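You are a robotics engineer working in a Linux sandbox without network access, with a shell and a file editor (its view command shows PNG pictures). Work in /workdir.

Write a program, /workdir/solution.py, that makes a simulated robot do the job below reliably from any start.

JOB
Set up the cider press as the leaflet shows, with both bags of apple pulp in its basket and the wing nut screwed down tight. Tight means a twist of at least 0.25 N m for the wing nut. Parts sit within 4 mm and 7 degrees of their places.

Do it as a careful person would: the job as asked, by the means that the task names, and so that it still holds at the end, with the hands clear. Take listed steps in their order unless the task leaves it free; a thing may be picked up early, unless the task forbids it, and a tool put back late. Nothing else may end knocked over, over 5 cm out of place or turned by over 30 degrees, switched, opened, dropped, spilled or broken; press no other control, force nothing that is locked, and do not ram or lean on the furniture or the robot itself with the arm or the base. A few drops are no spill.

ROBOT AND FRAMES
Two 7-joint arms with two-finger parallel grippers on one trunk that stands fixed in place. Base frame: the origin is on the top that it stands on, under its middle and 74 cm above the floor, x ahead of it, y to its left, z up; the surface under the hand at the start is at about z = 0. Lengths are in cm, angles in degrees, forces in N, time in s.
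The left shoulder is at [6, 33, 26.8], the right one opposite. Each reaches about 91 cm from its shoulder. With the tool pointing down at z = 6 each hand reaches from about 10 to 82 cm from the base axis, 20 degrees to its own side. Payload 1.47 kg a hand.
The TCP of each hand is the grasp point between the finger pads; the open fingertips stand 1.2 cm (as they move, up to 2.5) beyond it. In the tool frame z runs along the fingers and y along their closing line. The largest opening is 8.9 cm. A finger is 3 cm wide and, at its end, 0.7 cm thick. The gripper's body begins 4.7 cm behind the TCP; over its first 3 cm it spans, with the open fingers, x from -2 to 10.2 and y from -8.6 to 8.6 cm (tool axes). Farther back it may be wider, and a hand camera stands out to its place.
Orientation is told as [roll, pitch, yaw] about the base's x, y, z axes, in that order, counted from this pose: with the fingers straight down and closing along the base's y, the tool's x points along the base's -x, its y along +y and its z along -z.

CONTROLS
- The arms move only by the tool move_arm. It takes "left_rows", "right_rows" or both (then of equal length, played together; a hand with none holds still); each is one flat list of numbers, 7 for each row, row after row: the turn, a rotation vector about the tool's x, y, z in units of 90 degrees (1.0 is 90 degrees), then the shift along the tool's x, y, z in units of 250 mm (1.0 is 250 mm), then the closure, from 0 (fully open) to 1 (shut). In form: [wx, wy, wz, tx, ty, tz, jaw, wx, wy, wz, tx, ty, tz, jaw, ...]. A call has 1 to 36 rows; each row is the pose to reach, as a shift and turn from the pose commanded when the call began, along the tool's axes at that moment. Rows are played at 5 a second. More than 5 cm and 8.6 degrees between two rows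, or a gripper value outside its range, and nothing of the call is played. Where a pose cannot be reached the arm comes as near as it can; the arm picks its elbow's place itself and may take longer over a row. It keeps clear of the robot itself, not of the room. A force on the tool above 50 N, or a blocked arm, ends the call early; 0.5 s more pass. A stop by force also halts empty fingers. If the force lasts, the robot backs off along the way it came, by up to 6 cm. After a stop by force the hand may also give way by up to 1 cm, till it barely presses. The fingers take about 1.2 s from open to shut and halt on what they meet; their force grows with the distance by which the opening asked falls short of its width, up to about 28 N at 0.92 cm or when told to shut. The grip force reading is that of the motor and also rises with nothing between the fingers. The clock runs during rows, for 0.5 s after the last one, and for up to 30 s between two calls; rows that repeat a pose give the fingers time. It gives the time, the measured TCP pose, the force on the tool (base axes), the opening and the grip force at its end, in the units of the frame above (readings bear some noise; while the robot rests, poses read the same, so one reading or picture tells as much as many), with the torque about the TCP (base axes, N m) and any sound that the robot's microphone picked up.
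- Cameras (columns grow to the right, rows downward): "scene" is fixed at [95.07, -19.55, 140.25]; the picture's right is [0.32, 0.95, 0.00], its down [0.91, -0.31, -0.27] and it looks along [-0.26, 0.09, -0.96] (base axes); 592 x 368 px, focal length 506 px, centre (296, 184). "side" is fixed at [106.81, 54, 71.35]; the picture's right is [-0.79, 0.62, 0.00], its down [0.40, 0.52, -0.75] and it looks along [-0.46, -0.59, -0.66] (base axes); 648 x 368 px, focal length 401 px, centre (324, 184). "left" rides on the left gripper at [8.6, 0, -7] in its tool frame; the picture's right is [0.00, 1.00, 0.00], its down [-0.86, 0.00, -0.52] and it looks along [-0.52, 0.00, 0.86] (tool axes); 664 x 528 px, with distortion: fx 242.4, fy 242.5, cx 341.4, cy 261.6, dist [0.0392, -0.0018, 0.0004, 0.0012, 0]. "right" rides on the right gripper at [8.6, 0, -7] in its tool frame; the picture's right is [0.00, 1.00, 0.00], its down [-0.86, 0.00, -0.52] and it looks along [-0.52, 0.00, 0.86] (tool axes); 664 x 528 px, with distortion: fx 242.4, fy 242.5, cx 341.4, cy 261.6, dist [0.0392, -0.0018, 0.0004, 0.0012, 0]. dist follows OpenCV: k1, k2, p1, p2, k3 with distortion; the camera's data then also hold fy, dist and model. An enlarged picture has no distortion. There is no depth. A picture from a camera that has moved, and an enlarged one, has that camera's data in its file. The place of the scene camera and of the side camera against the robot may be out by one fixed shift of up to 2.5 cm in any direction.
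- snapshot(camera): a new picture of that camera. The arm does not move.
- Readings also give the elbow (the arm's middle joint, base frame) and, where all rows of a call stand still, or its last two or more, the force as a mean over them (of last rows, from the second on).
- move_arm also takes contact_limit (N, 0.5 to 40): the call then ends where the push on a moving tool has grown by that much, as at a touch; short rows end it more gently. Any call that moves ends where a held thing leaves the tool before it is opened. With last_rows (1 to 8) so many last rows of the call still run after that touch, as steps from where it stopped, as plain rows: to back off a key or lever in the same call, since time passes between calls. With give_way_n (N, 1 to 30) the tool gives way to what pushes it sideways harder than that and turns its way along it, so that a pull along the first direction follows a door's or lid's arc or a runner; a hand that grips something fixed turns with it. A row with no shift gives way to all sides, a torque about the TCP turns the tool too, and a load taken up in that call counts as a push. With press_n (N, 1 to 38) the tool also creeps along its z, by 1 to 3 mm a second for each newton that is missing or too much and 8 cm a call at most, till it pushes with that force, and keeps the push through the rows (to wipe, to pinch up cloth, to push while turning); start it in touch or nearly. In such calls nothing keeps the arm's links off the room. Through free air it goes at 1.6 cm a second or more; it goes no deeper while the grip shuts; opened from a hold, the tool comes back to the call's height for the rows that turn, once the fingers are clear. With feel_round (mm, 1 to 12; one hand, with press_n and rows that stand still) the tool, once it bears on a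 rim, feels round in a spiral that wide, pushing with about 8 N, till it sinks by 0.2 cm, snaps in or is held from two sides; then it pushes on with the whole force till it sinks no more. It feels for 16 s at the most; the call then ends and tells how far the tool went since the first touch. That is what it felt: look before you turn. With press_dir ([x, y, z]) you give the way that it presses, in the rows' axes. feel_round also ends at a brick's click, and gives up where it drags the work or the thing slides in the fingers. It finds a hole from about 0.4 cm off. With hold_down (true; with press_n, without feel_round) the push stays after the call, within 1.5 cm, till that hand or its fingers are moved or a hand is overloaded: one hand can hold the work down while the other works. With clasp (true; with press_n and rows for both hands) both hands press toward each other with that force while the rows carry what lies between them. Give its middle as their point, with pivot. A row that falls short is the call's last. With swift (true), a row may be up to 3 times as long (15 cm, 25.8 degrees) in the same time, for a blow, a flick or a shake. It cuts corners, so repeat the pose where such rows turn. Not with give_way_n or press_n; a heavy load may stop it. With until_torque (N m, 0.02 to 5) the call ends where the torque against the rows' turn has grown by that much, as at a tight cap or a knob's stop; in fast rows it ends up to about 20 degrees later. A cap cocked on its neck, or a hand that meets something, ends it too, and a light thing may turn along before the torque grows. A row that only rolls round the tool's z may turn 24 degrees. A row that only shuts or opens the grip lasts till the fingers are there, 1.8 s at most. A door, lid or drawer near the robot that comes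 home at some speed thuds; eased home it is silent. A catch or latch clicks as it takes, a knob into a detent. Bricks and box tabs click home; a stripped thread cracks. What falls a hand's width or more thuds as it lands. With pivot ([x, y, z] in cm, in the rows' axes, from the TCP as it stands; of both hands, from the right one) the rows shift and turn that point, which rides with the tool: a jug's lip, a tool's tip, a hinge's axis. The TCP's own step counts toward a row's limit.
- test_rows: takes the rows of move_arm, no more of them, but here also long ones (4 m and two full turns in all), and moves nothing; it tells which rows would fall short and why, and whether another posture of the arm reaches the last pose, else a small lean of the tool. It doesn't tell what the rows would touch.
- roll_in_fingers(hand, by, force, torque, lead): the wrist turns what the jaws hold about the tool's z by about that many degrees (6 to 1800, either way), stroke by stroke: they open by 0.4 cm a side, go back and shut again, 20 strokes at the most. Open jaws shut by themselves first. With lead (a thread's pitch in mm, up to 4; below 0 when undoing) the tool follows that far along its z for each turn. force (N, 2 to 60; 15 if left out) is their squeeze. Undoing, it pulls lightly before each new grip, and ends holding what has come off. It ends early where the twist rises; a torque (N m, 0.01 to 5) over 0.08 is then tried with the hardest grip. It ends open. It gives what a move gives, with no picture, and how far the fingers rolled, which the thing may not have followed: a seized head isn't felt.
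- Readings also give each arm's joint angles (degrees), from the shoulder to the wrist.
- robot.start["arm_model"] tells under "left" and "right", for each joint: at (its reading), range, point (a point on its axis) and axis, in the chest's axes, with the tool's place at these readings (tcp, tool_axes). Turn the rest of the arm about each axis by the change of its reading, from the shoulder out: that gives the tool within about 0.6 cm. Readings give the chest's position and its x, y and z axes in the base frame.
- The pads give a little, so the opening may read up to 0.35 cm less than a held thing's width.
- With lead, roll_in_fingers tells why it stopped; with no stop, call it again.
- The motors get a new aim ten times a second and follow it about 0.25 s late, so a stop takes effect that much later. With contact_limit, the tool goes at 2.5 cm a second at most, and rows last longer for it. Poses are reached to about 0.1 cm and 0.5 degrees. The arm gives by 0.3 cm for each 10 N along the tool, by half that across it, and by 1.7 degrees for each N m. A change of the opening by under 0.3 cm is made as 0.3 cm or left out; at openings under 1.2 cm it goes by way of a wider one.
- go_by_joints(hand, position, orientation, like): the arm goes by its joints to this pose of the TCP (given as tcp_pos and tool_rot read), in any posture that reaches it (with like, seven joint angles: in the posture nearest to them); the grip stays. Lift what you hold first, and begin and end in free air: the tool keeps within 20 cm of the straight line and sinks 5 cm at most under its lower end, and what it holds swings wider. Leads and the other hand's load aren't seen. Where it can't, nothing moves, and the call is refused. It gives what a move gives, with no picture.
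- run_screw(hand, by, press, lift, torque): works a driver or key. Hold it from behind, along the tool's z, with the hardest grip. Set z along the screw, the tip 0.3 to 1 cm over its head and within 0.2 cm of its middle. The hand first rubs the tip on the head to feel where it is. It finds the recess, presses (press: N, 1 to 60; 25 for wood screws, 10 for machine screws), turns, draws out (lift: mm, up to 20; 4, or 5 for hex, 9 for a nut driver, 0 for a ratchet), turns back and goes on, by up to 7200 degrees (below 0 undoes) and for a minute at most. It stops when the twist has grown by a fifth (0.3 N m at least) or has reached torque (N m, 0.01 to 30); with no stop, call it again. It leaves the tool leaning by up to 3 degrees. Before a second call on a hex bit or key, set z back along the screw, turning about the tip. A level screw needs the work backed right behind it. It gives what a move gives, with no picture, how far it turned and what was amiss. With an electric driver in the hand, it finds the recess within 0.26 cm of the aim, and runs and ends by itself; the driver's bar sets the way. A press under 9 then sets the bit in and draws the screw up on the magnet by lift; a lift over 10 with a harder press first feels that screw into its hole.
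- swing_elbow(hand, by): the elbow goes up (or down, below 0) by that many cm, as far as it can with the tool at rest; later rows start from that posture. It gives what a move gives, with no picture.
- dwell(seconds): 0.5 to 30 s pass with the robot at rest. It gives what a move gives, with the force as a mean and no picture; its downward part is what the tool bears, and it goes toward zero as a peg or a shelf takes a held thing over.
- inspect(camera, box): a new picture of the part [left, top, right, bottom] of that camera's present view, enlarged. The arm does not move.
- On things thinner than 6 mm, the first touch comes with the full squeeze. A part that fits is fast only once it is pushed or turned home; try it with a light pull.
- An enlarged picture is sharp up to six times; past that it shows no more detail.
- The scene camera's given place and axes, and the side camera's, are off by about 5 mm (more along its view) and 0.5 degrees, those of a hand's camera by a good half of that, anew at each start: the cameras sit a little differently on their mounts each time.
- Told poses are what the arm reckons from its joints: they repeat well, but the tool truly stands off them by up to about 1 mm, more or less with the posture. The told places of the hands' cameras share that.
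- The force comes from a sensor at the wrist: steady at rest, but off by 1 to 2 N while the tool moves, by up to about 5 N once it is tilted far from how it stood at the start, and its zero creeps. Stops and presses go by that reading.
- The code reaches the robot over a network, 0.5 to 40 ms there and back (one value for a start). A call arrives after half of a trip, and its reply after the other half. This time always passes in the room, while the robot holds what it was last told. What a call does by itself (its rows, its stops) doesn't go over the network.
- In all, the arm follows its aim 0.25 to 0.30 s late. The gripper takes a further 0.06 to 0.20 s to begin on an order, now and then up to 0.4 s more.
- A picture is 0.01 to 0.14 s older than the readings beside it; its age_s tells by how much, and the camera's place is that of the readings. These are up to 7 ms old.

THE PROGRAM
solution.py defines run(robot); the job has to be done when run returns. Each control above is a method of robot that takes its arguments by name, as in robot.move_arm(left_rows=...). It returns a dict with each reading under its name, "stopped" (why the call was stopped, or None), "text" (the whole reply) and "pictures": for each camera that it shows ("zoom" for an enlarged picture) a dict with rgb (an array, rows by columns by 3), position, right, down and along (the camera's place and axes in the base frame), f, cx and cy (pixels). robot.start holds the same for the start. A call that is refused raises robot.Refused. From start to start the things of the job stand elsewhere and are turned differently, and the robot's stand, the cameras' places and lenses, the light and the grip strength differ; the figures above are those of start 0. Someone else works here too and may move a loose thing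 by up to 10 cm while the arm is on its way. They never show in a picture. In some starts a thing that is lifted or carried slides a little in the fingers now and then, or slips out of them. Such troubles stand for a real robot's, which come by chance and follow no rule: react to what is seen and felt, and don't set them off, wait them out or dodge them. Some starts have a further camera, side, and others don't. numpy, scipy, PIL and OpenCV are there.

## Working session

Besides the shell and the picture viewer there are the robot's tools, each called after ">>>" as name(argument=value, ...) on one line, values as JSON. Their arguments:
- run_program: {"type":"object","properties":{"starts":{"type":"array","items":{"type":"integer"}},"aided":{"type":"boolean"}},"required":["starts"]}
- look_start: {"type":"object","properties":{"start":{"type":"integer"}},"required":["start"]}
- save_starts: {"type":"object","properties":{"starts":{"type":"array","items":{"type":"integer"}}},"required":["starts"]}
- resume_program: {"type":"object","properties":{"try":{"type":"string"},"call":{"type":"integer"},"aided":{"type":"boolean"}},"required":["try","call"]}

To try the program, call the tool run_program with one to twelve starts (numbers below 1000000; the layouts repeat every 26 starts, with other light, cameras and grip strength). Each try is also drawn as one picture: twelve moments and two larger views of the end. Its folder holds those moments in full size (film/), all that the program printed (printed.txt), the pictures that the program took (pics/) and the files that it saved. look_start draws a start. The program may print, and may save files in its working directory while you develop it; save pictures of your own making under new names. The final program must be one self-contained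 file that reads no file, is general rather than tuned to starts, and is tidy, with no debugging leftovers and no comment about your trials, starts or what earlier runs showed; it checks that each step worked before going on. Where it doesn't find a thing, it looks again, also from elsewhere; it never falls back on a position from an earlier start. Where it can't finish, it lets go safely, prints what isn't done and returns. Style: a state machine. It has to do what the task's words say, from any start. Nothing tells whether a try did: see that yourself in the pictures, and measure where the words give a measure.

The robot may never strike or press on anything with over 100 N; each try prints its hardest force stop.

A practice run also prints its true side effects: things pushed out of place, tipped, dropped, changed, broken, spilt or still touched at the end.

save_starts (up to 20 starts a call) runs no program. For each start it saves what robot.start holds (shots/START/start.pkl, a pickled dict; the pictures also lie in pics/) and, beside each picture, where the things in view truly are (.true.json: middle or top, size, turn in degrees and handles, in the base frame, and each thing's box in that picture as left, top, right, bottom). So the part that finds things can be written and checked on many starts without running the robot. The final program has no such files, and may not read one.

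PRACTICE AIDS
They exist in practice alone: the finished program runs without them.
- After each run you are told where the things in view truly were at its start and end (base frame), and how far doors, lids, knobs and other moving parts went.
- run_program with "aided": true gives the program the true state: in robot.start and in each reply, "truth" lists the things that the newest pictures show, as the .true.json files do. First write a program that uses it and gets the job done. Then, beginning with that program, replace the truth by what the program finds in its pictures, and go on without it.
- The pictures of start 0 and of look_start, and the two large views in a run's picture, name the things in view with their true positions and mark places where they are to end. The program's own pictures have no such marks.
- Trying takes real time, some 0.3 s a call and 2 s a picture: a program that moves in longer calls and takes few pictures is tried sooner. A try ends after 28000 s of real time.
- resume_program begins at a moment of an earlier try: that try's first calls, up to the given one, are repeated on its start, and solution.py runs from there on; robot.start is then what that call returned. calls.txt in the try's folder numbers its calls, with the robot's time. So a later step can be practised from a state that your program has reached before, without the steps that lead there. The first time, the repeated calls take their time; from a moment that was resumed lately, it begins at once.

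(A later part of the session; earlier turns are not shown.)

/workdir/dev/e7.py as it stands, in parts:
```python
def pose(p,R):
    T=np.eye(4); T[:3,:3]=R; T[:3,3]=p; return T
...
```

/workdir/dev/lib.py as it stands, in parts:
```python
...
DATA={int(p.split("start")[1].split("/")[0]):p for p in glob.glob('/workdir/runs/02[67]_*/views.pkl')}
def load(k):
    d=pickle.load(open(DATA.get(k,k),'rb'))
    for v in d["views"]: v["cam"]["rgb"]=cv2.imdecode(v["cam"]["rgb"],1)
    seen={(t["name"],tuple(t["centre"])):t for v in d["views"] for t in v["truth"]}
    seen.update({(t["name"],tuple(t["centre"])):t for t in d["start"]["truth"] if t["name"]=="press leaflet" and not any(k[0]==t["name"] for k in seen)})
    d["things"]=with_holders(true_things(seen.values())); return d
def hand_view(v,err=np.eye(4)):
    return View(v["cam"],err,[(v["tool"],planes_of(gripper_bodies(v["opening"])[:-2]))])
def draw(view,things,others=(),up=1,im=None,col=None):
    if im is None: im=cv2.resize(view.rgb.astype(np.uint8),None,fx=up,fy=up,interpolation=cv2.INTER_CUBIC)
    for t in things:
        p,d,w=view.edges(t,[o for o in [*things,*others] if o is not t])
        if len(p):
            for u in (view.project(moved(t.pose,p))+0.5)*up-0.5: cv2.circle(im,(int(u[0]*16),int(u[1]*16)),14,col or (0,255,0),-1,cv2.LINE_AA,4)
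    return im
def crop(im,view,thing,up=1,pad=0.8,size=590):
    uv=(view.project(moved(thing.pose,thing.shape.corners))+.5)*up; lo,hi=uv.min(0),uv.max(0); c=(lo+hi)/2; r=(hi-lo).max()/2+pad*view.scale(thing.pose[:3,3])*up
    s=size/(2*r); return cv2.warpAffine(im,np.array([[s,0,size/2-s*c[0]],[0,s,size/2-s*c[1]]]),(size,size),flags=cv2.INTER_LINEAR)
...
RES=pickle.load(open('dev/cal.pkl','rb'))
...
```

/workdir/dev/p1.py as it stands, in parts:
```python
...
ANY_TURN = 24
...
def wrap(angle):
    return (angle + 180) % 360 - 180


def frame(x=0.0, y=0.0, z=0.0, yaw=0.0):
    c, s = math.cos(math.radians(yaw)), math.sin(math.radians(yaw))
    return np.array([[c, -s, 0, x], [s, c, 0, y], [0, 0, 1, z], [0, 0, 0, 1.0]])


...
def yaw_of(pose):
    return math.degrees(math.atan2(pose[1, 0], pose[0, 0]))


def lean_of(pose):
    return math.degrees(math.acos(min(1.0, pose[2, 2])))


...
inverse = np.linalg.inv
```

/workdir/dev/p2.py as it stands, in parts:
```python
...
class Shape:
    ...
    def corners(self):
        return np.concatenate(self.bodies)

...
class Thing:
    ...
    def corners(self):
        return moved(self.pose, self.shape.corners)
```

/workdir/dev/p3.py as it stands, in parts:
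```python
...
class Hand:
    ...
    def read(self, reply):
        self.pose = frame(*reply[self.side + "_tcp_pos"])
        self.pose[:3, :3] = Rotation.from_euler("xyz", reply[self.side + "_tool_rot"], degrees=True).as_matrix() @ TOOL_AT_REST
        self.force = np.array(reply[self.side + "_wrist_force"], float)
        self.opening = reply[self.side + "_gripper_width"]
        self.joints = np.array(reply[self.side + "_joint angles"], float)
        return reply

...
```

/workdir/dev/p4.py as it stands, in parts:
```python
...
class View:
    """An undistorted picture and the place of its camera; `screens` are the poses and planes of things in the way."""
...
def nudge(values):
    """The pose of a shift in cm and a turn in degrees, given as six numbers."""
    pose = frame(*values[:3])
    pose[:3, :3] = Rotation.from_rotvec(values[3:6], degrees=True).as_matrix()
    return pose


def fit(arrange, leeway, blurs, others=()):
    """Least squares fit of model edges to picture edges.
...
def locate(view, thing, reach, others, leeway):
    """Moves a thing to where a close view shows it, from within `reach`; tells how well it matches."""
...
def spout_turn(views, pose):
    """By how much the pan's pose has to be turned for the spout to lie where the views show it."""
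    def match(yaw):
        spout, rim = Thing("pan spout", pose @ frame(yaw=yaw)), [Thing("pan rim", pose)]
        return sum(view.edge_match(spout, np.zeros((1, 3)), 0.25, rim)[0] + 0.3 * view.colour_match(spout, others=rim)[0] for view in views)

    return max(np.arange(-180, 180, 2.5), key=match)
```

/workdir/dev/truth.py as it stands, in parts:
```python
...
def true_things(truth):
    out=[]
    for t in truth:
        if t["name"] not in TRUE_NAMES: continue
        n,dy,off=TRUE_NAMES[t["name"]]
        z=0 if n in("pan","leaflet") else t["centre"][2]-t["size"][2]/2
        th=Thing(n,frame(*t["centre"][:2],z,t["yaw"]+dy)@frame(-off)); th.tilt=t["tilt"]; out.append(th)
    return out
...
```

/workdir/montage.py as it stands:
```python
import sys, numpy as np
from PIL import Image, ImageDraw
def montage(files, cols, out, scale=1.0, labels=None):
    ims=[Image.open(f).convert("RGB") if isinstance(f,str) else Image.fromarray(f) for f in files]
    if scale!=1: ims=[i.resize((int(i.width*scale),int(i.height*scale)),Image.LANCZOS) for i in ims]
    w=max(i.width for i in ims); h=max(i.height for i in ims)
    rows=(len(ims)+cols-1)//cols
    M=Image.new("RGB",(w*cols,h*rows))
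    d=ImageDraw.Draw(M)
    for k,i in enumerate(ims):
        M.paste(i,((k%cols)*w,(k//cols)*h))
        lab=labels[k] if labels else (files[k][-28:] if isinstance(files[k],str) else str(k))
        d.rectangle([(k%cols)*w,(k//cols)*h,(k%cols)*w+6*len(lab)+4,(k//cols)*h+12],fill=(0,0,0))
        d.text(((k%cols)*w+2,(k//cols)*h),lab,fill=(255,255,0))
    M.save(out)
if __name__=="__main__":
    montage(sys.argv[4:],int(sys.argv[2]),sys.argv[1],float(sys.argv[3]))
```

```bash
cd /workdir; for s in 52 53 54 62; do echo == $s; grep -E "Setback|!|sound|Not to" runs/029_start$s/printed.txt | cut -c1-200 | uniq -c | head -20; done; echo; awk '/choose/{c++} c>=1' runs/029_start62/printed.txt | grep -v "sight " | head -40 | cut -c1-170
```

```text
== 52
      1 Setback in 'carry': the right arm finds no way.
      1       ! move_arm stopped in row 4 (right hand): the held thing left the tool; the commanded pose is now the measured one
      1 Setback in 'grasp': the right arm was stopped: stopped in row 4 (right hand): the held thing left the tool; the commanded pose is now the measured one.
      4 Setback in 'carry': the right arm finds no way.
      1 Setback in 'carry': the press is not where it was.
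== 53
      1 Setback in 'place': the half-moon plate does not go down to its place.
== 54
     15 Setback in 'carry': the right arm finds no way.
== 62
      1 Setback in 'place': the drain plate does not go down to its place.
      1 Setback in 'grasp': the fingers missed the drain plate.
      4 Setback in 'approach': the drain plate is not where it was.
      3 Setback in 'carry': the right arm finds no way.
      1 Not to be seen: drain plate

[124 s, cpu 82] choose [ 0. -6.] [-2. -2.]
   PLAN drain plate right cost 2.6 at [ 40.93 -19.67   0.57] h 120 t 37 put h -103 (0, 0, 4.5, 0)
[124 s, cpu 82] approach [ 0. -6.] [-2. -2.]
[130 s, cpu 83] grasp [ 0. -6.] [18. 23.]
      width 2.41
[138 s, cpu 83] carry [ 0. -6.] [18. 23.]
    load    drain plate        m 0.84 | moved -0.02  0.06  0.06 y  0.0 t 0.2 | err  0.27  0.14  0.47 y  0.0 tilt 0/0
    load    drain plate        m 0.78 | moved -0.05  0.10  0.01 y  0.0 t 0.3 | err  0.41  0.13  0.42 y  0.0 tilt 1/0
    press   pan                m 0.53 | moved -0.09  0.17  0.00 y -0.5 t 0.0 | err -0.14 -0.01  0.00 y -0.7 tilt 0/0
[146 s, cpu 83] place [ 0. -6.] [22.  6.]
      lower 16.8 (0, 0) True left 18.06 [-0.7 -1.5 -1.3]
    load    drain plate        m 0.78 | moved -0.02  0.03 -0.03 y  0.0 t 0.6 | err  0.38  0.07  0.43 y  0.0 tilt 0/1
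      lower 16.8 [0.17 0.  ] True left 18.12 [-0.7 -1.3 -1.3]
    load    drain plate        m 0.77 | moved -0.02  0.01  0.04 y  0.0 t 0.4 | err  0.41  0.16  0.45 y  0.0 tilt 0/1
      lower 16.8 [0.   0.17] True left 18.33 [-0.4 -0.4  0.3]
    load    drain plate        m 0.78 | moved -0.01  0.03 -0.01 y  0.0 t 0.2 | err  0.43  0.15  0.43 y  0.0 tilt 1/0
      lower 16.8 [-0.17  0.  ] True left 18.06 [ 0.2 -2.4 -0.8]
    load    drain plate        m 0.79 | moved  0.01 -0.00  0.01 y  0.0 t 0.2 | err  0.42  0.09  0.47 y  0.0 tilt 0/0
      lower 16.8 [-0.   -0.17] False left 16.73 [-0.2 -2.2 -1.7]
      lower 1.5 (0, 0) True left 16.13 [-0.4 -0.7 -1.6]
    load    drain plate        m 0.77 | moved -0.02  0.05 -0.01 y  0.0 t 1.5 | err  0.39  0.05  0.42 y  0.0 tilt 1/1
      lower 1.5 [0.17 0.  ] True left 15.19 [-3.3 -2.6 -0.9]
    load    drain plate        m 0.78 | moved -0.01  0.02  0.03 y  0.0 t 0.5 | err  0.39  0.09  0.42 y  0.0 tilt 0/1
      lower 1.5 [0.   0.17] True left 15.59 [-0.3 -0.5 -1.5]
    load    drain plate        m 0.78 | moved -0.01  0.04 -0.01 y  0.0 t 1.0 | err  0.39  0.06  0.48 y  0.0 tilt 1/1
      lower 1.5 [-0.17  0.  ] True left 16.01 [-0.2 -0.5 -1.5]
    load    drain plate        m 0.80 | moved  0.02 -0.02 -0.02 y  0.0 t 0.1 | err  0.43  0.09  0.40 y  0.0 tilt 1/0
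      lower 1.5 [-0.   -0.17] True left 14.48 [ 1.4  2.5 -1.9]
    load    drain plate        m 0.77 | moved  0.00  0.02  0.01 y  0.0 t 0.2 | err  0.36  0.10  0.40 y  0.0 tilt 0/0
      lower 1.5 [0.29 0.16] True left 13.94 [-4.7 -3.3 -1.5]
    load    drain plate        m 0.75 | moved -0.02  0.02  0.01 y  0.0 t 0.7 | err  0.45  0.05  0.46 y  0.0 tilt 1/1
      lower 1.5 [0.   0.33] True left 13.45 [-0.4 -0.7 -1.5]
    load    drain plate        m 0.79 | moved  0.01 -0.01 -0.00 y  0.0 t 0.3 | err  0.39  0.08  0.44 y  0.0 tilt 1/0
      lower 1.5 [-0.29  0.16] True left 14.00 [ 0.4 -0.5 -1.5]
    load    drain plate        m 0.78 | moved -0.02 -0.00 -0.00 y  0.0 t 0.1 | err  0.43  0.11  0.39 y  0.0 tilt 1/0
      lower 1.5 [-0.29 -0.17] True left 13.40 [ 0.5  0.4 -1.2]
    load    drain plate        m 0.78 | moved  0.01 -0.01 -0.01 y  0.0 t 0.1 | err  0.44  0.09  0.39 y  0.0 tilt 1/0
      lower 1.5 [-0.   -0.33] True left 13.77 [-0.5 -0.5 -1.5]
    load    drain plate        m 0.79 | moved  0.01  0.00  0.03 y  0.0 t 0.2 | err  0.37  0.06  0.50 y  0.0 tilt 1/1
      lower 1.5 [ 0.29 -0.17] True left 11.03 [-0.4 -0.6 -1.5]
```

```bash
cd /workdir; grep -E "verify  |lower.*True|load|press  |PLAN" runs/029_start53/printed.txt | cut -c1-170 | sed 's/  */ /g' | head -120
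```

```text
 PLAN drain plate right cost 2.7 at [ 41.23 -12.84 0.37] h 120 t 37 put h -116 (0, 0, 4.5, 0)
 load drain plate m 0.87 | moved 0.01 -0.07 -0.03 y 0.0 t 0.4 | err 0.08 0.03 0.02 y 0.0 tilt 1/1
 load drain plate m 0.82 | moved -0.04 -0.02 -0.02 y 0.0 t 0.2 | err 0.03 0.09 0.01 y 0.0 tilt 0/0
 press pan m 0.80 | moved -0.09 -0.13 0.00 y 0.0 t 0.0 | err -0.03 -0.12 0.00 y -0.2 tilt 0/0
 load drain plate m 0.88 | moved 0.00 0.00 0.04 y 0.0 t 0.2 | err 0.05 0.07 0.03 y 0.0 tilt 0/0
 lower -0.5 (0, 0) True left 0.04 [0.1 0. 0.2]
 press pan m 0.82 | moved 0.03 0.06 0.00 y -0.1 t 0.0 | err 0.00 -0.05 0.00 y -0.3 tilt 0/0
 verify drain plate m 0.74 | moved 0.02 -0.04 -0.05 y 0.0 t 1.1 | err 0.02 0.05 -0.05 y 0.0 tilt 0/1 | TRUE 0.02 -0.03 0.00 y 0.0
 PLAN basket half right cost 6.8 at [ 43.21 -28.61 0.63] h 88 t -22 put h 94 (0, 0, 4.5, 180)
 load basket half m 0.75 | moved 0.04 -0.16 -0.11 y 0.4 t 0.6 | err 0.14 -0.04 0.14 y -0.5 tilt 0/0
 load basket half m 0.74 | moved -0.02 -0.01 -0.02 y 0.2 t 0.1 | err 0.04 -0.09 0.05 y -0.3 tilt 0/0
 press pan m 0.80 | moved 0.06 0.07 0.00 y 0.1 t 0.0 | err 0.06 0.02 0.00 y -0.2 tilt 0/0
 load basket half m 0.73 | moved 0.00 0.01 0.01 y -0.0 t 0.1 | err 0.13 0.00 0.05 y -0.0 tilt 0/0
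 lower -0.5 (0, 0) True left 0.15 [ 0.3 0.1 -1. ]
 press pan m 0.77 | moved -0.06 0.03 0.00 y -0.0 t 0.0 | err 0.00 0.04 0.00 y -0.2 tilt 0/0
 verify basket half m 0.71 | moved -0.17 -0.03 0.20 y 0.3 t 0.3 | err -0.02 -0.10 0.20 y 0.1 tilt 0/0 | TRUE -0.15 0.03 0.00 y 0.0
 PLAN basket half right cost 8.1 at [ 53.72 -28.99 0.63] h -92 t -22 put h 94 (0, 0, 4.5, 0)
 load basket half m 0.76 | moved 0.04 0.14 -0.09 y -0.4 t 0.6 | err 0.07 0.14 0.09 y -0.3 tilt 0/1
 load basket half m 0.69 | moved -0.04 0.16 0.03 y -0.2 t 1.1 | err -0.02 0.06 0.19 y -0.2 tilt 2/1
 press pan m 0.72 | moved -0.01 -0.04 0.00 y 0.1 t 0.0 | err -0.01 0.01 0.00 y -0.1 tilt 0/0
 load basket half m 0.69 | moved -0.02 0.07 0.01 y -0.1 t 0.3 | err 0.04 0.02 0.16 y -0.4 tilt 1/1
 lower -0.5 (0, 0) True left 0.17 [0.6 0.5 0.6]
 press pan m 0.66 | moved -0.01 0.05 0.00 y 0.1 t 0.0 | err -0.01 0.05 0.00 y 0.0 tilt 0/0
 verify basket half m 0.68 | moved -0.08 0.07 0.19 y -0.3 t 0.3 | err 0.03 0.03 0.19 y -0.3 tilt 0/0 | TRUE -0.13 0.10 0.00 y 0.0
 PLAN staple right cost 3.2 at [ 60.77 -33.01 0.6 ] h -2 t -0 put h -176 (0, 8, 11.3, 0)
 load staple m 0.95 | moved 0.14 0.00 -0.04 y -0.0 t 0.0 | err -0.09 0.02 -0.05 y 0.1 tilt 0/0
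 load staple m 0.83 | moved 0.03 -0.00 0.00 y 0.0 t 0.4 | err -0.03 0.07 -0.06 y -0.1 tilt 0/0
 press pan m 0.74 | moved 0.00 -0.04 0.00 y -0.1 t 0.0 | err -0.01 0.01 0.00 y -0.1 tilt 0/0
 press pan m 0.71 | moved -0.04 -0.00 0.00 y 0.2 t 0.0 | err -0.06 0.01 0.00 y 0.1 tilt 0/0
 verify staple m 0.90 | moved -0.05 -0.00 -0.02 y 0.3 t 0.2 | err 0.09 0.05 -0.02 y 0.4 tilt 0/0 | TRUE -0.03 0.06 0.00 y 0.0
 PLAN staple right cost 3.3 at [ 61.04 -26.03 0.6 ] h -2 t -0 put h -176 (0, -8, 11.3, 0)
 load staple m 0.92 | moved 0.05 -0.03 0.00 y 0.2 t 0.2 | err -0.02 -0.02 -0.02 y 0.5 tilt 0/0
 load staple m 0.78 | moved 0.04 0.01 -0.01 y -0.1 t 0.5 | err 0.01 0.05 0.00 y 0.1 tilt 0/0
 press pan m 0.71 | moved 0.01 0.01 0.00 y -0.3 t 0.0 | err -0.05 0.03 0.00 y -0.2 tilt 0/0
 press pan m 0.68 | moved 0.02 0.03 0.00 y 0.1 t 0.0 | err -0.03 0.06 0.00 y -0.1 tilt 0/0
 verify staple m 0.92 | moved -0.06 -0.05 -0.01 y -0.3 t 0.3 | err 0.06 0.02 -0.01 y -0.4 tilt 0/0 | TRUE -0.05 0.02 -0.00 y 0.0
 PLAN bag left cost 2.4 at [33.17 32.06 0.29] h 81 t 3 put h 94 (0, 0, 5.1, 0)
 load bag m 0.72 | moved 0.19 -0.16 -0.11 y 0.6 t 0.2 | err 0.19 -0.26 -0.12 y 1.4 tilt 0/1
 load bag m 0.73 | moved 0.07 -0.25 -0.09 y -0.5 t 0.5 | err 0.19 -0.55 -0.18 y 0.4 tilt 1/1
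 press pan m 0.71 | moved 0.21 -0.09 0.00 y -0.1 t 0.0 | err 0.17 -0.03 0.00 y -0.2 tilt 0/0
 load bag m 0.76 | moved -0.01 -0.03 -0.00 y -0.3 t 0.1 | err 0.20 -0.52 -0.12 y 0.2 tilt 1/0
 press pan m 0.61 | moved -0.01 -0.02 0.00 y 0.1 t 0.0 | err 0.16 -0.05 0.00 y -0.1 tilt 0/0
 verify bag m 0.37 | moved 0.70 0.04 0.22 y 5.0 t 0.5 | err 0.59 -0.45 -1.38 y 8.0 tilt 6/1 | TRUE 0.29 0.46 1.60 y -3.0
 PLAN bag left cost 3.1 at [50.03 25.69 0.46] h 145 t 3 put h 94 (0, 0, 5.1, 180)
 load bag m 0.75 | moved -0.03 0.22 -0.05 y 0.4 t 0.1 | err -0.03 0.54 -0.11 y 0.3 tilt 0/0
 load bag m 0.73 | moved -0.07 -0.17 0.01 y 0.0 t 0.2 | err -0.15 0.44 -0.05 y -0.1 tilt 1/0
 press pan m 0.67 | moved 0.04 0.03 0.00 y -0.0 t 0.0 | err 0.20 -0.02 0.00 y -0.1 tilt 0/0
 load bag m 0.71 | moved -0.01 0.00 -0.00 y 0.0 t 0.1 | err -0.07 0.38 -0.04 y 0.8 tilt 0/0
 press pan m 0.64 | moved -0.06 -0.01 0.00 y 0.2 t 0.0 | err 0.14 -0.03 0.00 y 0.1 tilt 0/0
 verify bag m 0.70 | moved 0.26 0.14 -0.02 y 5.6 t 0.8 | err -0.10 -0.00 -0.02 y -1.3 tilt 0/1 | TRUE 0.21 0.19 -0.00 y 7.0
 PLAN half-moon plate left cost 4.1 at [47.1 42.94 0.45] h 90 t -22 put h 94 (0, 0, 12.1, 180)
 load half-moon plate m 0.84 | moved -0.14 -0.03 0.04 y -0.6 t 0.2 | err -0.14 0.05 0.05 y -0.1 tilt 0/0
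 load half-moon plate m 0.73 | moved 0.03 -0.04 0.08 y 0.3 t 0.1 | err -0.13 0.01 0.06 y -0.2 tilt 1/0
 press pan m 0.59 | moved 0.04 -0.01 0.00 y -0.2 t 0.0 | err 0.18 -0.04 0.00 y -0.1 tilt 0/0
 load half-moon plate m 0.85 | moved -0.00 0.03 -0.01 y -0.2 t 0.4 | err -0.18 0.06 0.10 y -0.6 tilt 1/1
 press pan m 0.62 | moved -0.01 0.02 0.00 y 0.2 t 0.0 | err 0.17 -0.02 0.00 y 0.1 tilt 0/0
 verify half-moon plate m 0.82 | moved -0.04 0.05 0.12 y 2.7 t 0.3 | err -0.17 0.07 0.12 y -0.2 tilt 0/0 | TRUE -0.04 0.01 0.00 y 3.0
 PLAN half-moon plate left cost 4.8 at [54.67 37.57 0.5 ] h -5 t -22 put h -86 (0, 0, 12.1, 0)
 load half-moon plate m 0.81 | moved 0.00 0.06 -0.05 y -0.1 t 0.8 | err 0.07 -0.06 0.04 y 0.3 tilt 0/1
 load half-moon plate m 0.73 | moved 0.18 0.09 0.04 y 0.3 t 0.1 | err 0.20 0.02 0.10 y 0.4 tilt 1/0
 press pan m 0.66 | moved -0.05 0.12 0.00 y -0.3 t 0.0 | err 0.13 0.10 0.00 y -0.2 tilt 0/0
 load half-moon plate m 0.79 | moved 0.01 0.02 -0.02 y -0.1 t 0.2 | err 0.21 0.02 0.06 y 0.6 tilt 0/0
 lower 1.1721260114885694 (0, 0) True left 1.91 [ 0.8 0.6 -0.3]
 load half-moon plate m 0.83 | moved 0.01 0.02 0.02 y -0.1 t 0.2 | err 0.20 0.08 0.13 y 0.4 tilt 0/0
 lower 1.1721260114885694 [0.17 0. ] True left 1.90 [ 0.4 0.5 -0.6]
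 load half-moon plate m 0.81 | moved -0.03 -0.01 0.00 y -0.1 t 0.4 | err 0.25 0.11 0.10 y -0.0 tilt 1/0
 lower 1.1721260114885694 [0. 0.17] True left 1.88 [ 0.3 0.6 -0.9]
 load half-moon plate m 0.80 | moved -0.00 -0.01 0.05 y -0.1 t 0.5 | err 0.23 0.14 0.14 y -0.2 tilt 1/1
 lower 1.1721260114885694 [-0.17 0. ] True left 1.92 [ 0.3 0.6 -0.1]
 load half-moon plate m 0.80 | moved -0.00 -0.04 -0.00 y -0.0 t 0.2 | err 0.19 0.14 0.12 y -0.3 tilt 1/0
 lower 1.1721260114885694 [-0. -0.17] True left 2.46 [0.4 0.5 0.2]
 load half-moon plate m 0.82 | moved 0.00 0.06 0.05 y -0.1 t 0.3 | err 0.19 0.06 0.11 y 0.1 tilt 1/1
 lower 1.1721260114885694 [0.29 0.16] True left 1.91 [ 0.5 1.1 -0.1]
 load half-moon plate m 0.84 | moved -0.01 -0.05 0.03 y 0.1 t 0.7 | err 0.26 0.08 0.14 y 0.0 tilt 0/1
 lower 1.1721260114885694 [0. 0.33] True left 1.93 [ 0.6 -0.3 0.4]
 load half-moon plate m 0.82 | moved 0.02 -0.05 -0.04 y 0.3 t 0.6 | err 0.20 0.06 0.09 y 0.5 tilt 0/0
 lower 1.1721260114885694 [-0.29 0.16] True left 2.19 [ 0.9 0.2 -1.3]
 load half-moon plate m 0.85 | moved 0.01 0.01 -0.02 y -0.0 t 0.6 | err 0.27 0.08 0.08 y 0.1 tilt 2/1
 lower 1.1721260114885694 [-0.29 -0.17] True left 2.52 [ 1.1 0.7 -1.1]
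 load half-moon plate m 0.83 | moved 0.01 0.01 0.01 y -0.1 t 0.2 | err 0.18 0.04 0.13 y -0.3 tilt 2/0
 lower 1.1721260114885694 [-0. -0.33] True left 2.46 [ 2. 2.9 -0.2]
 load half-moon plate m 0.85 | moved -0.01 0.02 0.04 y -0.1 t 0.0 | err 0.18 0.10 0.10 y -0.2 tilt 2/0
 lower 1.1721260114885694 [ 0.29 -0.17] True left 2.35 [ 0. 0.7 -0.5]
 load half-moon plate m 0.84 | moved -0.04 -0.01 0.01 y -0.1 t 0.7 | err 0.18 0.06 0.16 y 0.3 tilt 2/1
 press pan m 0.74 | moved -0.03 -0.06 0.00 y -0.1 t 0.0 | err 0.10 0.05 0.00 y -0.3 tilt 0/0
 PLAN half-moon plate left cost 4.8 at [54.81 37.32 0.41] h -5 t -22 put h -86 (0, 0, 12.1, 0)
 load half-moon plate m 0.81 | moved 0.00 -0.00 -0.02 y -0.2 t 1.8 | err 0.05 -0.09 0.03 y -0.0 tilt 0/2
 load half-moon plate m 0.72 | moved 0.19 0.11 0.05 y 0.5 t 0.7 | err 0.21 0.05 0.13 y 0.1 tilt 1/0
 press pan m 0.68 | moved 0.04 0.06 0.00 y -0.1 t 0.0 | err 0.14 0.11 0.00 y -0.4 tilt 0/0
 load half-moon plate m 0.79 | moved 0.03 0.02 0.02 y -0.0 t 0.4 | err 0.23 0.05 0.15 y 0.3 tilt 1/1
 press pan m 0.67 | moved 0.00 -0.02 0.00 y 0.0 t 0.0 | err 0.14 0.09 0.00 y -0.4 tilt 0/0
 verify half-moon plate m 0.75 | moved -0.09 -0.10 0.08 y 0.9 t 0.3 | err 0.19 0.10 0.08 y -0.4 tilt 0/0 | TRUE -0.14 -0.11 0.00 y 1.0
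 PLAN block right cost 5.6 at [ 57.14 -16.35 0.37] h -2 t -12 put h 4 (0, 2.4, 14.9, 0)
 load block m 0.96 | moved 0.03 0.00 -0.07 y -0.1 t 1.8 | err -0.01 0.01 -0.14 y -0.1 tilt 0/2
 load block m 0.84 | moved -0.06 0.00 0.01 y 0.1 t 0.4 | err 0.02 -0.02 -0.16 y -0.2 tilt 2/1
 press pan m 0.61 | moved -0.14 -0.12 0.00 y 0.1 t 0.0 | err -0.00 -0.02 0.00 y -0.2 tilt 0/0
 load block m 0.85 | moved -0.03 -0.01 0.21 y -0.0 t 0.6 | err -0.03 0.01 0.00 y -0.3 tilt 1/1
 lower -0.5 (0, 0) True left 0.22 [ 0.7 -0.1 0.3]
 press pan m 0.64 | moved 0.04 0.02 0.00 y 0.0 t 0.0 | err 0.04 0.00 0.00 y -0.2 tilt 0/0
 verify block m 0.80 | moved 0.08 -0.00 -0.07 y 0.1 t 0.8 | err 0.05 -0.04 -0.07 y -0.1 tilt 0/1 | TRUE 0.08 0.04 -0.00 y 0.0
 PLAN block right cost 7.9 at [ 57.31 -10.28 0.21] h -2 t -0 put h 4 (0, -2.4, 14.9, 0)
 load block m 0.95 | moved -0.01 0.04 0.15 y 0.0 t 0.4 | err -0.14 -0.03 -0.12 y 0.1 tilt 0/0
 load block m 0.93 | moved -0.00 -0.03 -0.02 y 0.1 t 0.0 | err -0.06 0.04 -0.06 y -0.2 tilt 1/0
 press pan m 0.79 | moved -0.01 -0.00 0.00 y -0.1 t 0.0 | err 0.02 -0.00 0.00 y -0.4 tilt 0/0
 load block m 0.89 | moved 0.01 0.01 0.01 y -0.0 t 0.0 | err -0.11 -0.03 -0.10 y -0.2 tilt 1/1
 lower -0.5 (0, 0) True left -0.08 [0.6 0. 0.3]
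 press pan m 0.66 | moved -0.04 0.02 0.00 y 0.2 t 0.0 | err -0.01 0.02 0.00 y -0.2 tilt 0/0
 verify block m 0.72 | moved 0.16 -0.07 -0.08 y -0.7 t 0.1 | err 0.10 0.02 -0.08 y 0.1 tilt 0/0 | TRUE 0.04 -0.07 -0.00 y -1.0
 PLAN thrust plate left cost 3.4 at [64.94 25.41 0.38] h -0 t -0 put h 4 (0, 0, 17.5, 0)
 load thrust plate m 0.79 | moved -0.05 0.03 -0.15 y 0.0 t 0.1 | err 0.07 -0.03 -0.04 y 0.0 tilt 0/0
 load thrust plate m 0.79 | moved -0.02 -0.02 0.01 y 0.0 t 0.0 | err 0.09 -0.05 -0.01 y 0.0 tilt 0/0
 press pan m 0.77 | moved 0.11 0.01 0.00 y -0.0 t 0.0 | err 0.09 0.03 0.00 y -0.2 tilt 0/0
 load thrust plate m 0.74 | moved 0.04 -0.01 0.01 y 0.0 t 0.2 | err -0.00 -0.11 0.00 y 0.0 tilt 0/0
 lower -0.5 (0, 0) True left 0.00 [ 0.2 0.1 -2.4]
 press pan m 0.68 | moved -0.01 -0.00 0.00 y -0.0 t 0.0 | err 0.09 0.03 0.00 y -0.3 tilt 0/0
 verify thrust plate m 0.76 | moved 0.04 -0.02 -0.01 y 0.0 t 0.2 | err -0.02 -0.12 -0.01 y 0.0 tilt 0/0 | TRUE 0.01 0.03 0.00 y 0.0
 PLAN washer left cost 6.9 at [64.94 34.44 1.21] h 15 t -20 put h 34 (0, 0, 19.5, 0)
 load washer m 0.92 | moved 0.02 -0.00 -0.04 y 0.0 t 0.1 | err 0.06 0.02 0.03 y 0.0 tilt 0/0
 load washer m 0.92 | moved -0.05 -0.05 -0.14 y 0.0 t 3.2 | err 0.04 -0.01 -0.15 y 0.0 tilt 3/3
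 press pan m 0.65 | moved 0.02 -0.01 0.00 y 0.1 t 0.0 | err 0.11 0.02 0.00 y -0.1 tilt 0/0
```

```bash
cd /workdir; cat >> dev/lib.py <<'E'
def logs(run,tag=None,name=None):
    L=pickle.load(open(glob.glob(f'/workdir/runs/{run}*/log.pkl')[0],'rb')); out=[]
    for e in L:
        if (tag is None or e["tag"] in tag) and (name is None or e["name"].startswith(name)):
            e["cam"]["rgb"]=cv2.imdecode(e["cam"]["rgb"],1); V=View(e["cam"],screens=e["screens"]); V.pose=e["pose"]; e["view"]=V
            e["thing"]=Thing(e["name"],e["after"]); e["others"]=[Thing(*o) for o in e["others"]]
            n=e["name"].replace(" with holder","").replace(" rim",""); e["trues"]=true_things(e["truth"]); c=[t for t in e["trues"] if t.name==n]
            e["true"]=min(c,key=lambda t:np.linalg.norm(t.corners().mean(0)-e["thing"].corners().mean(0))) if c else None
            out.append(e)
    return out
def rel(a,b,sym=1):
    d=inverse(a)@b; return np.r_[d[:3,3],0 if sym==ANY_TURN else wrap(yaw_of(d)*sym)/sym,lean_of(d)]
E
for s in 52 53 54 62; do grep -E "^    (cal|pan|leaflet) " runs/029_start$s/printed.txt | head -3 | sed 's/  */ /g'; done
cat > dev/t18.py <<'E'
exec(open('/workdir/dev/lib.py').read())
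L=logs("029_start62",["cal"]); L=L[len(L)//2:]; out=[]
for e in L[-6:]:
    V=e["view"]; print(rel(V.told,V.pose)[:3]); out.append(crop(draw(V,[e["thing"]],up=2),V,e["thing"],2,.3,600))
montage(out[:4],2,'v/a.png',1)
E
python dev/t18.py
```

```text
 leaflet leaflet m 0.52
 pan pan rim m 0.66 | err -0.54 -1.31 0.00 y 0.0 tilt 0/0
 leaflet leaflet m 0.61
 leaflet leaflet m 0.64
 pan pan rim m 0.60 | err -0.98 0.84 0.00 y 0.0 tilt 0/0
 cal pan rim m 0.72 | err 0.05 0.01 0.00 y 0.0 tilt 0/0
 leaflet leaflet m 0.78
 pan pan rim m 0.82 | err -1.92 -0.19 0.00 y 0.0 tilt 0/0
 cal pan rim m 0.71 | err 0.11 0.09 0.00 y 0.0 tilt 0/0
 leaflet leaflet m 0.92
 pan pan rim m 0.57 | err 0.69 0.66 0.00 y 0.0 tilt 0/0
 cal pan rim m 0.65 | err -0.05 -0.18 0.00 y 0.0 tilt 0/0
[-0.05  0.6   0.2 ]
[-0.05  0.6   0.2 ]
[-0.05  0.6   0.2 ]
[-0.05  0.6   0.2 ]
[-0.05  0.6   0.2 ]
[-0.05  0.6   0.2 ]
```

View /workdir/v/a.png

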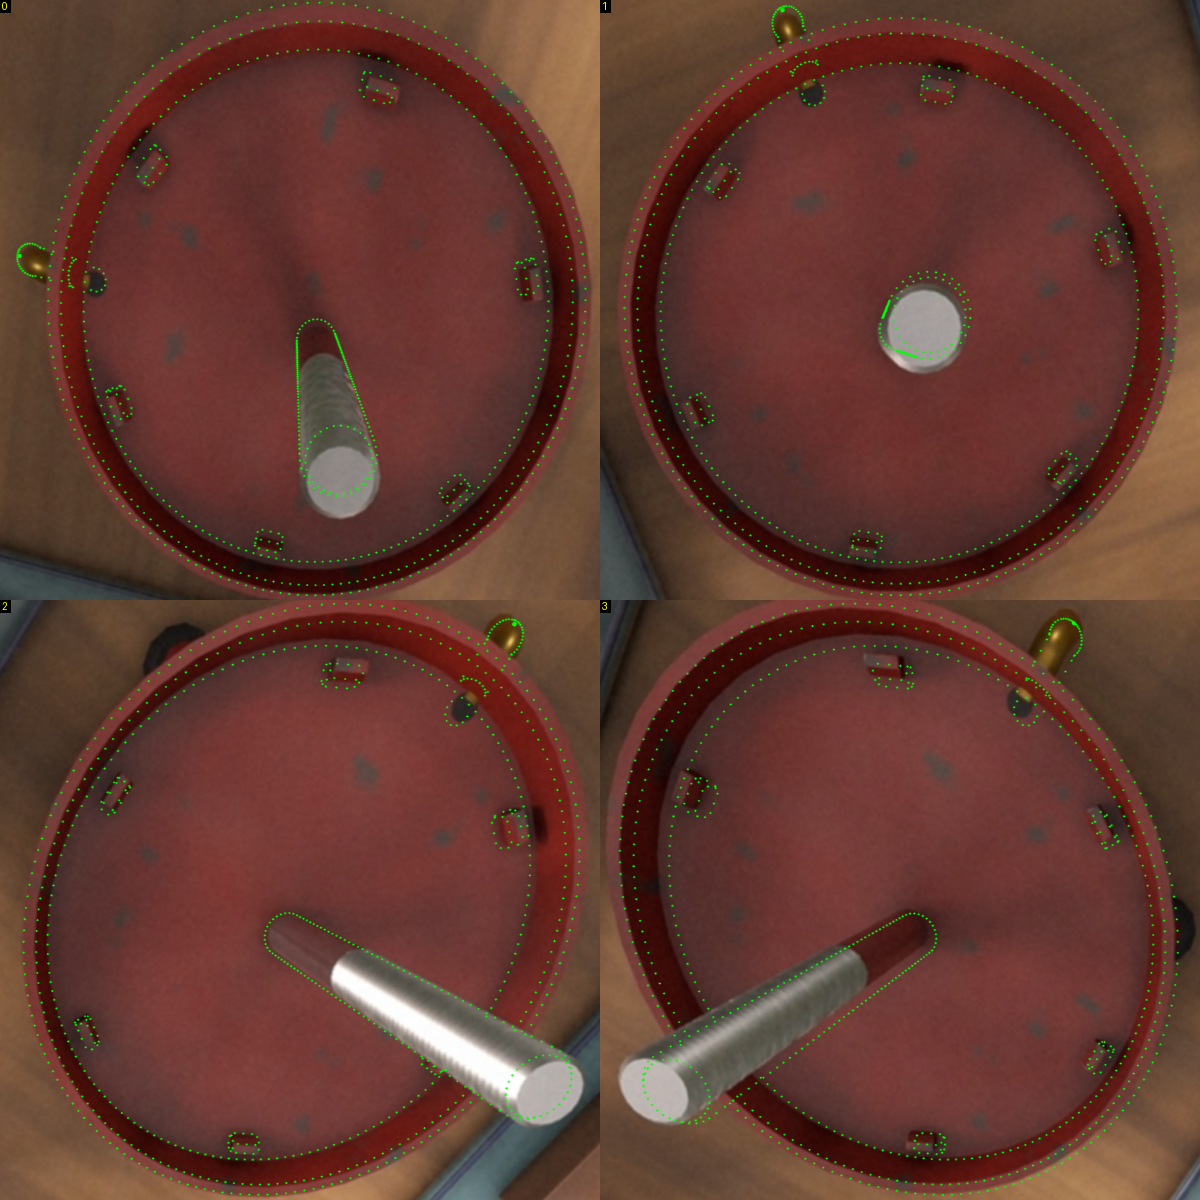

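```bash
cd /workdir; cat >> dev/p4.py <<'E'


def calibrate_cameras(shots, pan, others):
    """From (hand, view) pairs of the pan, find its pose and correct each hand's camera mount; gives the pose and the match."""
    hands, views = list(dict.fromkeys(hand for hand, _ in shots)), [view for _, view in shots]
    rows, places = [np.eye(2 + 3 * len(hands))[2:] * 0.2], [np.zeros(3 * len(hands))]
    for hand, view in shots:
        rim = Thing("pan rim", pan)
        if locate(view, rim, 3.5, others, (0.3, 0.3, 0.3, 0, 0, 0)) > 0.4:
            rows.append(np.hstack([np.eye(3, 2)] + [-view.pose[:3, :3] * (other is hand) for other in hands]))
            places.append(rim.pose[:3, 3])
    solution = np.linalg.lstsq(np.concatenate(rows), np.concatenate(places), rcond=None)[0]
    errors = [hand.mount_error @ frame(*shift) for hand, shift in zip(hands, solution[2:].reshape(-1, 3))]
    thing = Thing("pan rim", frame(*solution[:2]))
    start = thing.pose

    def arrange(values):
        thing.pose = start @ frame(*values[:2], 0, values[2])
        for hand, error, change in zip(hands, errors, values[3:].reshape(-1, 6)):
            hand.mount_error = error @ nudge(change)
        for hand, view in shots:
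            view.pose = view.told @ hand.mount_error
        return [(view, thing) for view in views]

    arrange(np.zeros(3 + 6 * len(hands)))
    thing.name, start = "pan", start @ frame(yaw=spout_turn(views, start))
    match = fit(arrange, [0.3, 0.3, 3] + [0.3] * 6 * len(hands), (0.15, 0.15, 0.12, 0.1, 0.1, 0.08, 0.08, 0.08, 0.08), others)[1]
    return thing.pose, match
E
cat > dev/t18.py <<'E'
exec(open('/workdir/dev/lib.py').read())
class H:
    def __init__(s): s.mount_error=np.eye(4)
def go(shots,true,tag):
    rng=np.random.default_rng(1); t0=time.time(); P,m=calibrate_cameras(shots,frame(*rng.normal(0,1,2))@true@frame(yaw=40),[])
    print(tag,"%.2f"%m,rel(true,P),*[np.r_[h.mount_error[:3,3],Rotation.from_matrix(h.mount_error[:3,:3]).as_rotvec(True)] for h in dict.fromkeys(h for h,v in shots)],"%.0fs"%(time.time()-t0))
for s in (52,53,54,62):
    L=logs("029_start%d"%s,["cal"]); L=[e for e in L if e["time"]==L[0]["time"]]; L=L[len(L)//2:]; hs={}; shots=[]
    for e in L:
        V=e["view"]; key=tuple(rel(V.told,V.pose)[:3].round(3)); V.pose=V.told; shots.append((hs.setdefault(key,H()),V))
    go(shots,L[0]["true"].pose,s); print("   was",list(hs))
for k in sorted(DATA):
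    d=load(k); hs={}; go([(hs.setdefault(v["side"],H()),hand_view(v)) for v in d["views"] if v["tag"]=="pan"],[t for t in d["things"] if t.name=="pan"][0].pose,k); print("   t3          ",RES[k][0][:12])
E
python dev/t18.py | sed 's/np.float64//g'
cat > dev/t19.py <<'E'
exec(open('/workdir/dev/lib.py').read())
out=[]
for s in (53,52):
  for e in logs("029_start%d"%s,["load"],"bag")[:4:3]:
    V=e["view"]; out.append(crop(draw(V,[e["true"]],up=2),V,e["true"],2,.1,600))
montage(out[:4],2,'v/a.png',1)
E
python dev/t19.py
```

```text
52 0.77 [-0.09  0.07  0.    0.44  0.  ] [ 0.18 -0.24 -0.4   0.07 -0.06 -0.06] [-0.23 -0.18 -0.09  0.15  0.04 -0.03] 4s
   was [((0.181), (-0.239), (-0.397)), ((-0.209), (-0.147), (-0.079))]
53 0.68 [ 0.06  0.01  0.   -0.2   0.  ] [-0.19 -0.4  -0.85  0.12  0.04  0.11] [-0.12 -0.   -0.11  0.4   0.06 -0.1 ] 4s
   was [((-0.167), (-0.333), (-0.829)), ((-0.12), (0.01), (-0.101))]
54 0.67 [0.09 0.05 0.   0.16 0.  ] [ 0.15  0.06 -0.32  0.   -0.08  0.16] [ 0.3   0.18  0.17  0.26 -0.06  0.05] 4s
   was [((0.132), (0.061), (-0.32)), ((0.315), (0.181), (0.17))]
62 0.65 [-0.05  0.    0.   -0.21  0.  ] [-0.08  0.24 -0.02  0.02 -0.09 -0.09] [-0.13  0.23  0.62  0.21  0.43  0.01] 4s
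   was [((-0.083), (0.143), (-0.085)), ((-0.051), (0.601), (0.198))]
26 0.74 [ 0.   -0.02  0.    0.39  0.  ] [-0.44 -0.18 -0.62 -0.24  0.09  0.08] [ 0.22  0.08  0.34  0.39 -0.03 -0.05] 4s
   t3           [-0.44 -0.16 -0.6  -0.19  0.08  0.08  0.2   0.06  0.35  0.37 -0.01 -0.07]
27 0.80 [ 0.02  0.03  0.   -0.17  0.  ] [-0.18 -0.05  0.2   0.07  0.05  0.12] [ 0.34  0.03 -0.14  0.12 -0.01 -0.17] 4s
   t3           [-0.18 -0.04  0.19  0.07  0.04  0.13  0.35  0.03 -0.15  0.1  -0.02 -0.18]
28 0.77 [0.15 0.01 0.   0.04 0.  ] [ 0.32  0.19 -0.15 -0.13  0.01 -0.09] [ 0.22 -0.01  0.37  0.21  0.1  -0.07] 3s
   t3           [ 0.33  0.18 -0.1  -0.11  0.   -0.09  0.23 -0.16  0.35 -0.02  0.09 -0.08]
29 0.74 [-0.04  0.11  0.    0.13  0.  ] [-0.31  0.17 -0.09 -0.15 -0.28  0.1 ] [-0.02  0.04  0.32  0.13 -0.2   0.07] 4s
   t3           [-0.33  0.18 -0.09 -0.15 -0.26  0.1  -0.02  0.03  0.31  0.11 -0.21  0.09]
30 0.83 [ 0.03  0.1   0.   -0.39  0.  ] [ 0.09  0.03 -0.25  0.01  0.18 -0.21] [-0.05 -0.27  0.11  0.2   0.06  0.  ] 2s
   t3           [ 0.1   0.02 -0.25 -0.01  0.16 -0.22 -0.04 -0.28  0.12  0.19  0.04  0.01]
32 0.78 [ 0.02 -0.    0.    0.34  0.  ] [-0.04 -0.48 -0.58 -0.13 -0.28  0.02] [-0.06 -0.17 -0.11 -0.22 -0.36  0.12] 3s
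   t3           [-0.04 -0.44 -0.55 -0.04 -0.27  0.01 -0.03 -0.19 -0.1  -0.24 -0.41  0.09]
33 0.78 [-0.03 -0.02  0.    0.44  0.  ] [-0.    0.02  0.07 -0.02 -0.03 -0.13] [ 0.06 -0.02  0.3  -0.11 -0.15  0.28] 3s
   t3           [-0.02  0.03  0.06 -0.03  0.   -0.13  0.05 -0.03  0.29 -0.15 -0.15  0.29]
34 0.72 [ 0.02  0.05  0.   -0.12  0.  ] [ 0.15 -0.06 -0.11  0.08 -0.04 -0.04] [-0.17  0.08  0.32  0.2   0.22 -0.2 ] 3s
   t3           [ 0.16 -0.05 -0.11  0.09 -0.05 -0.02 -0.15  0.09  0.31  0.21  0.2  -0.22]
35 0.81 [-0.02 -0.08  0.   -0.38  0.  ] [-0.08  0.09 -0.53  0.04 -0.11 -0.25] [-0.03 -0.13 -0.31 -0.15  0.01 -0.07] 3s
   t3           [-0.11  0.09 -0.52  0.04 -0.07 -0.23 -0.02 -0.11 -0.3  -0.12  0.01 -0.06]
37 0.75 [-0.   -0.04  0.   -0.02  0.  ] [ 0.18 -0.11 -0.22  0.15 -0.28 -0.1 ] [ 0.22 -0.11 -0.38  0.21 -0.16 -0.04] 4s
   t3           [ 0.17 -0.11 -0.2   0.15 -0.29 -0.11  0.22 -0.12 -0.38  0.2  -0.16 -0.04]
```

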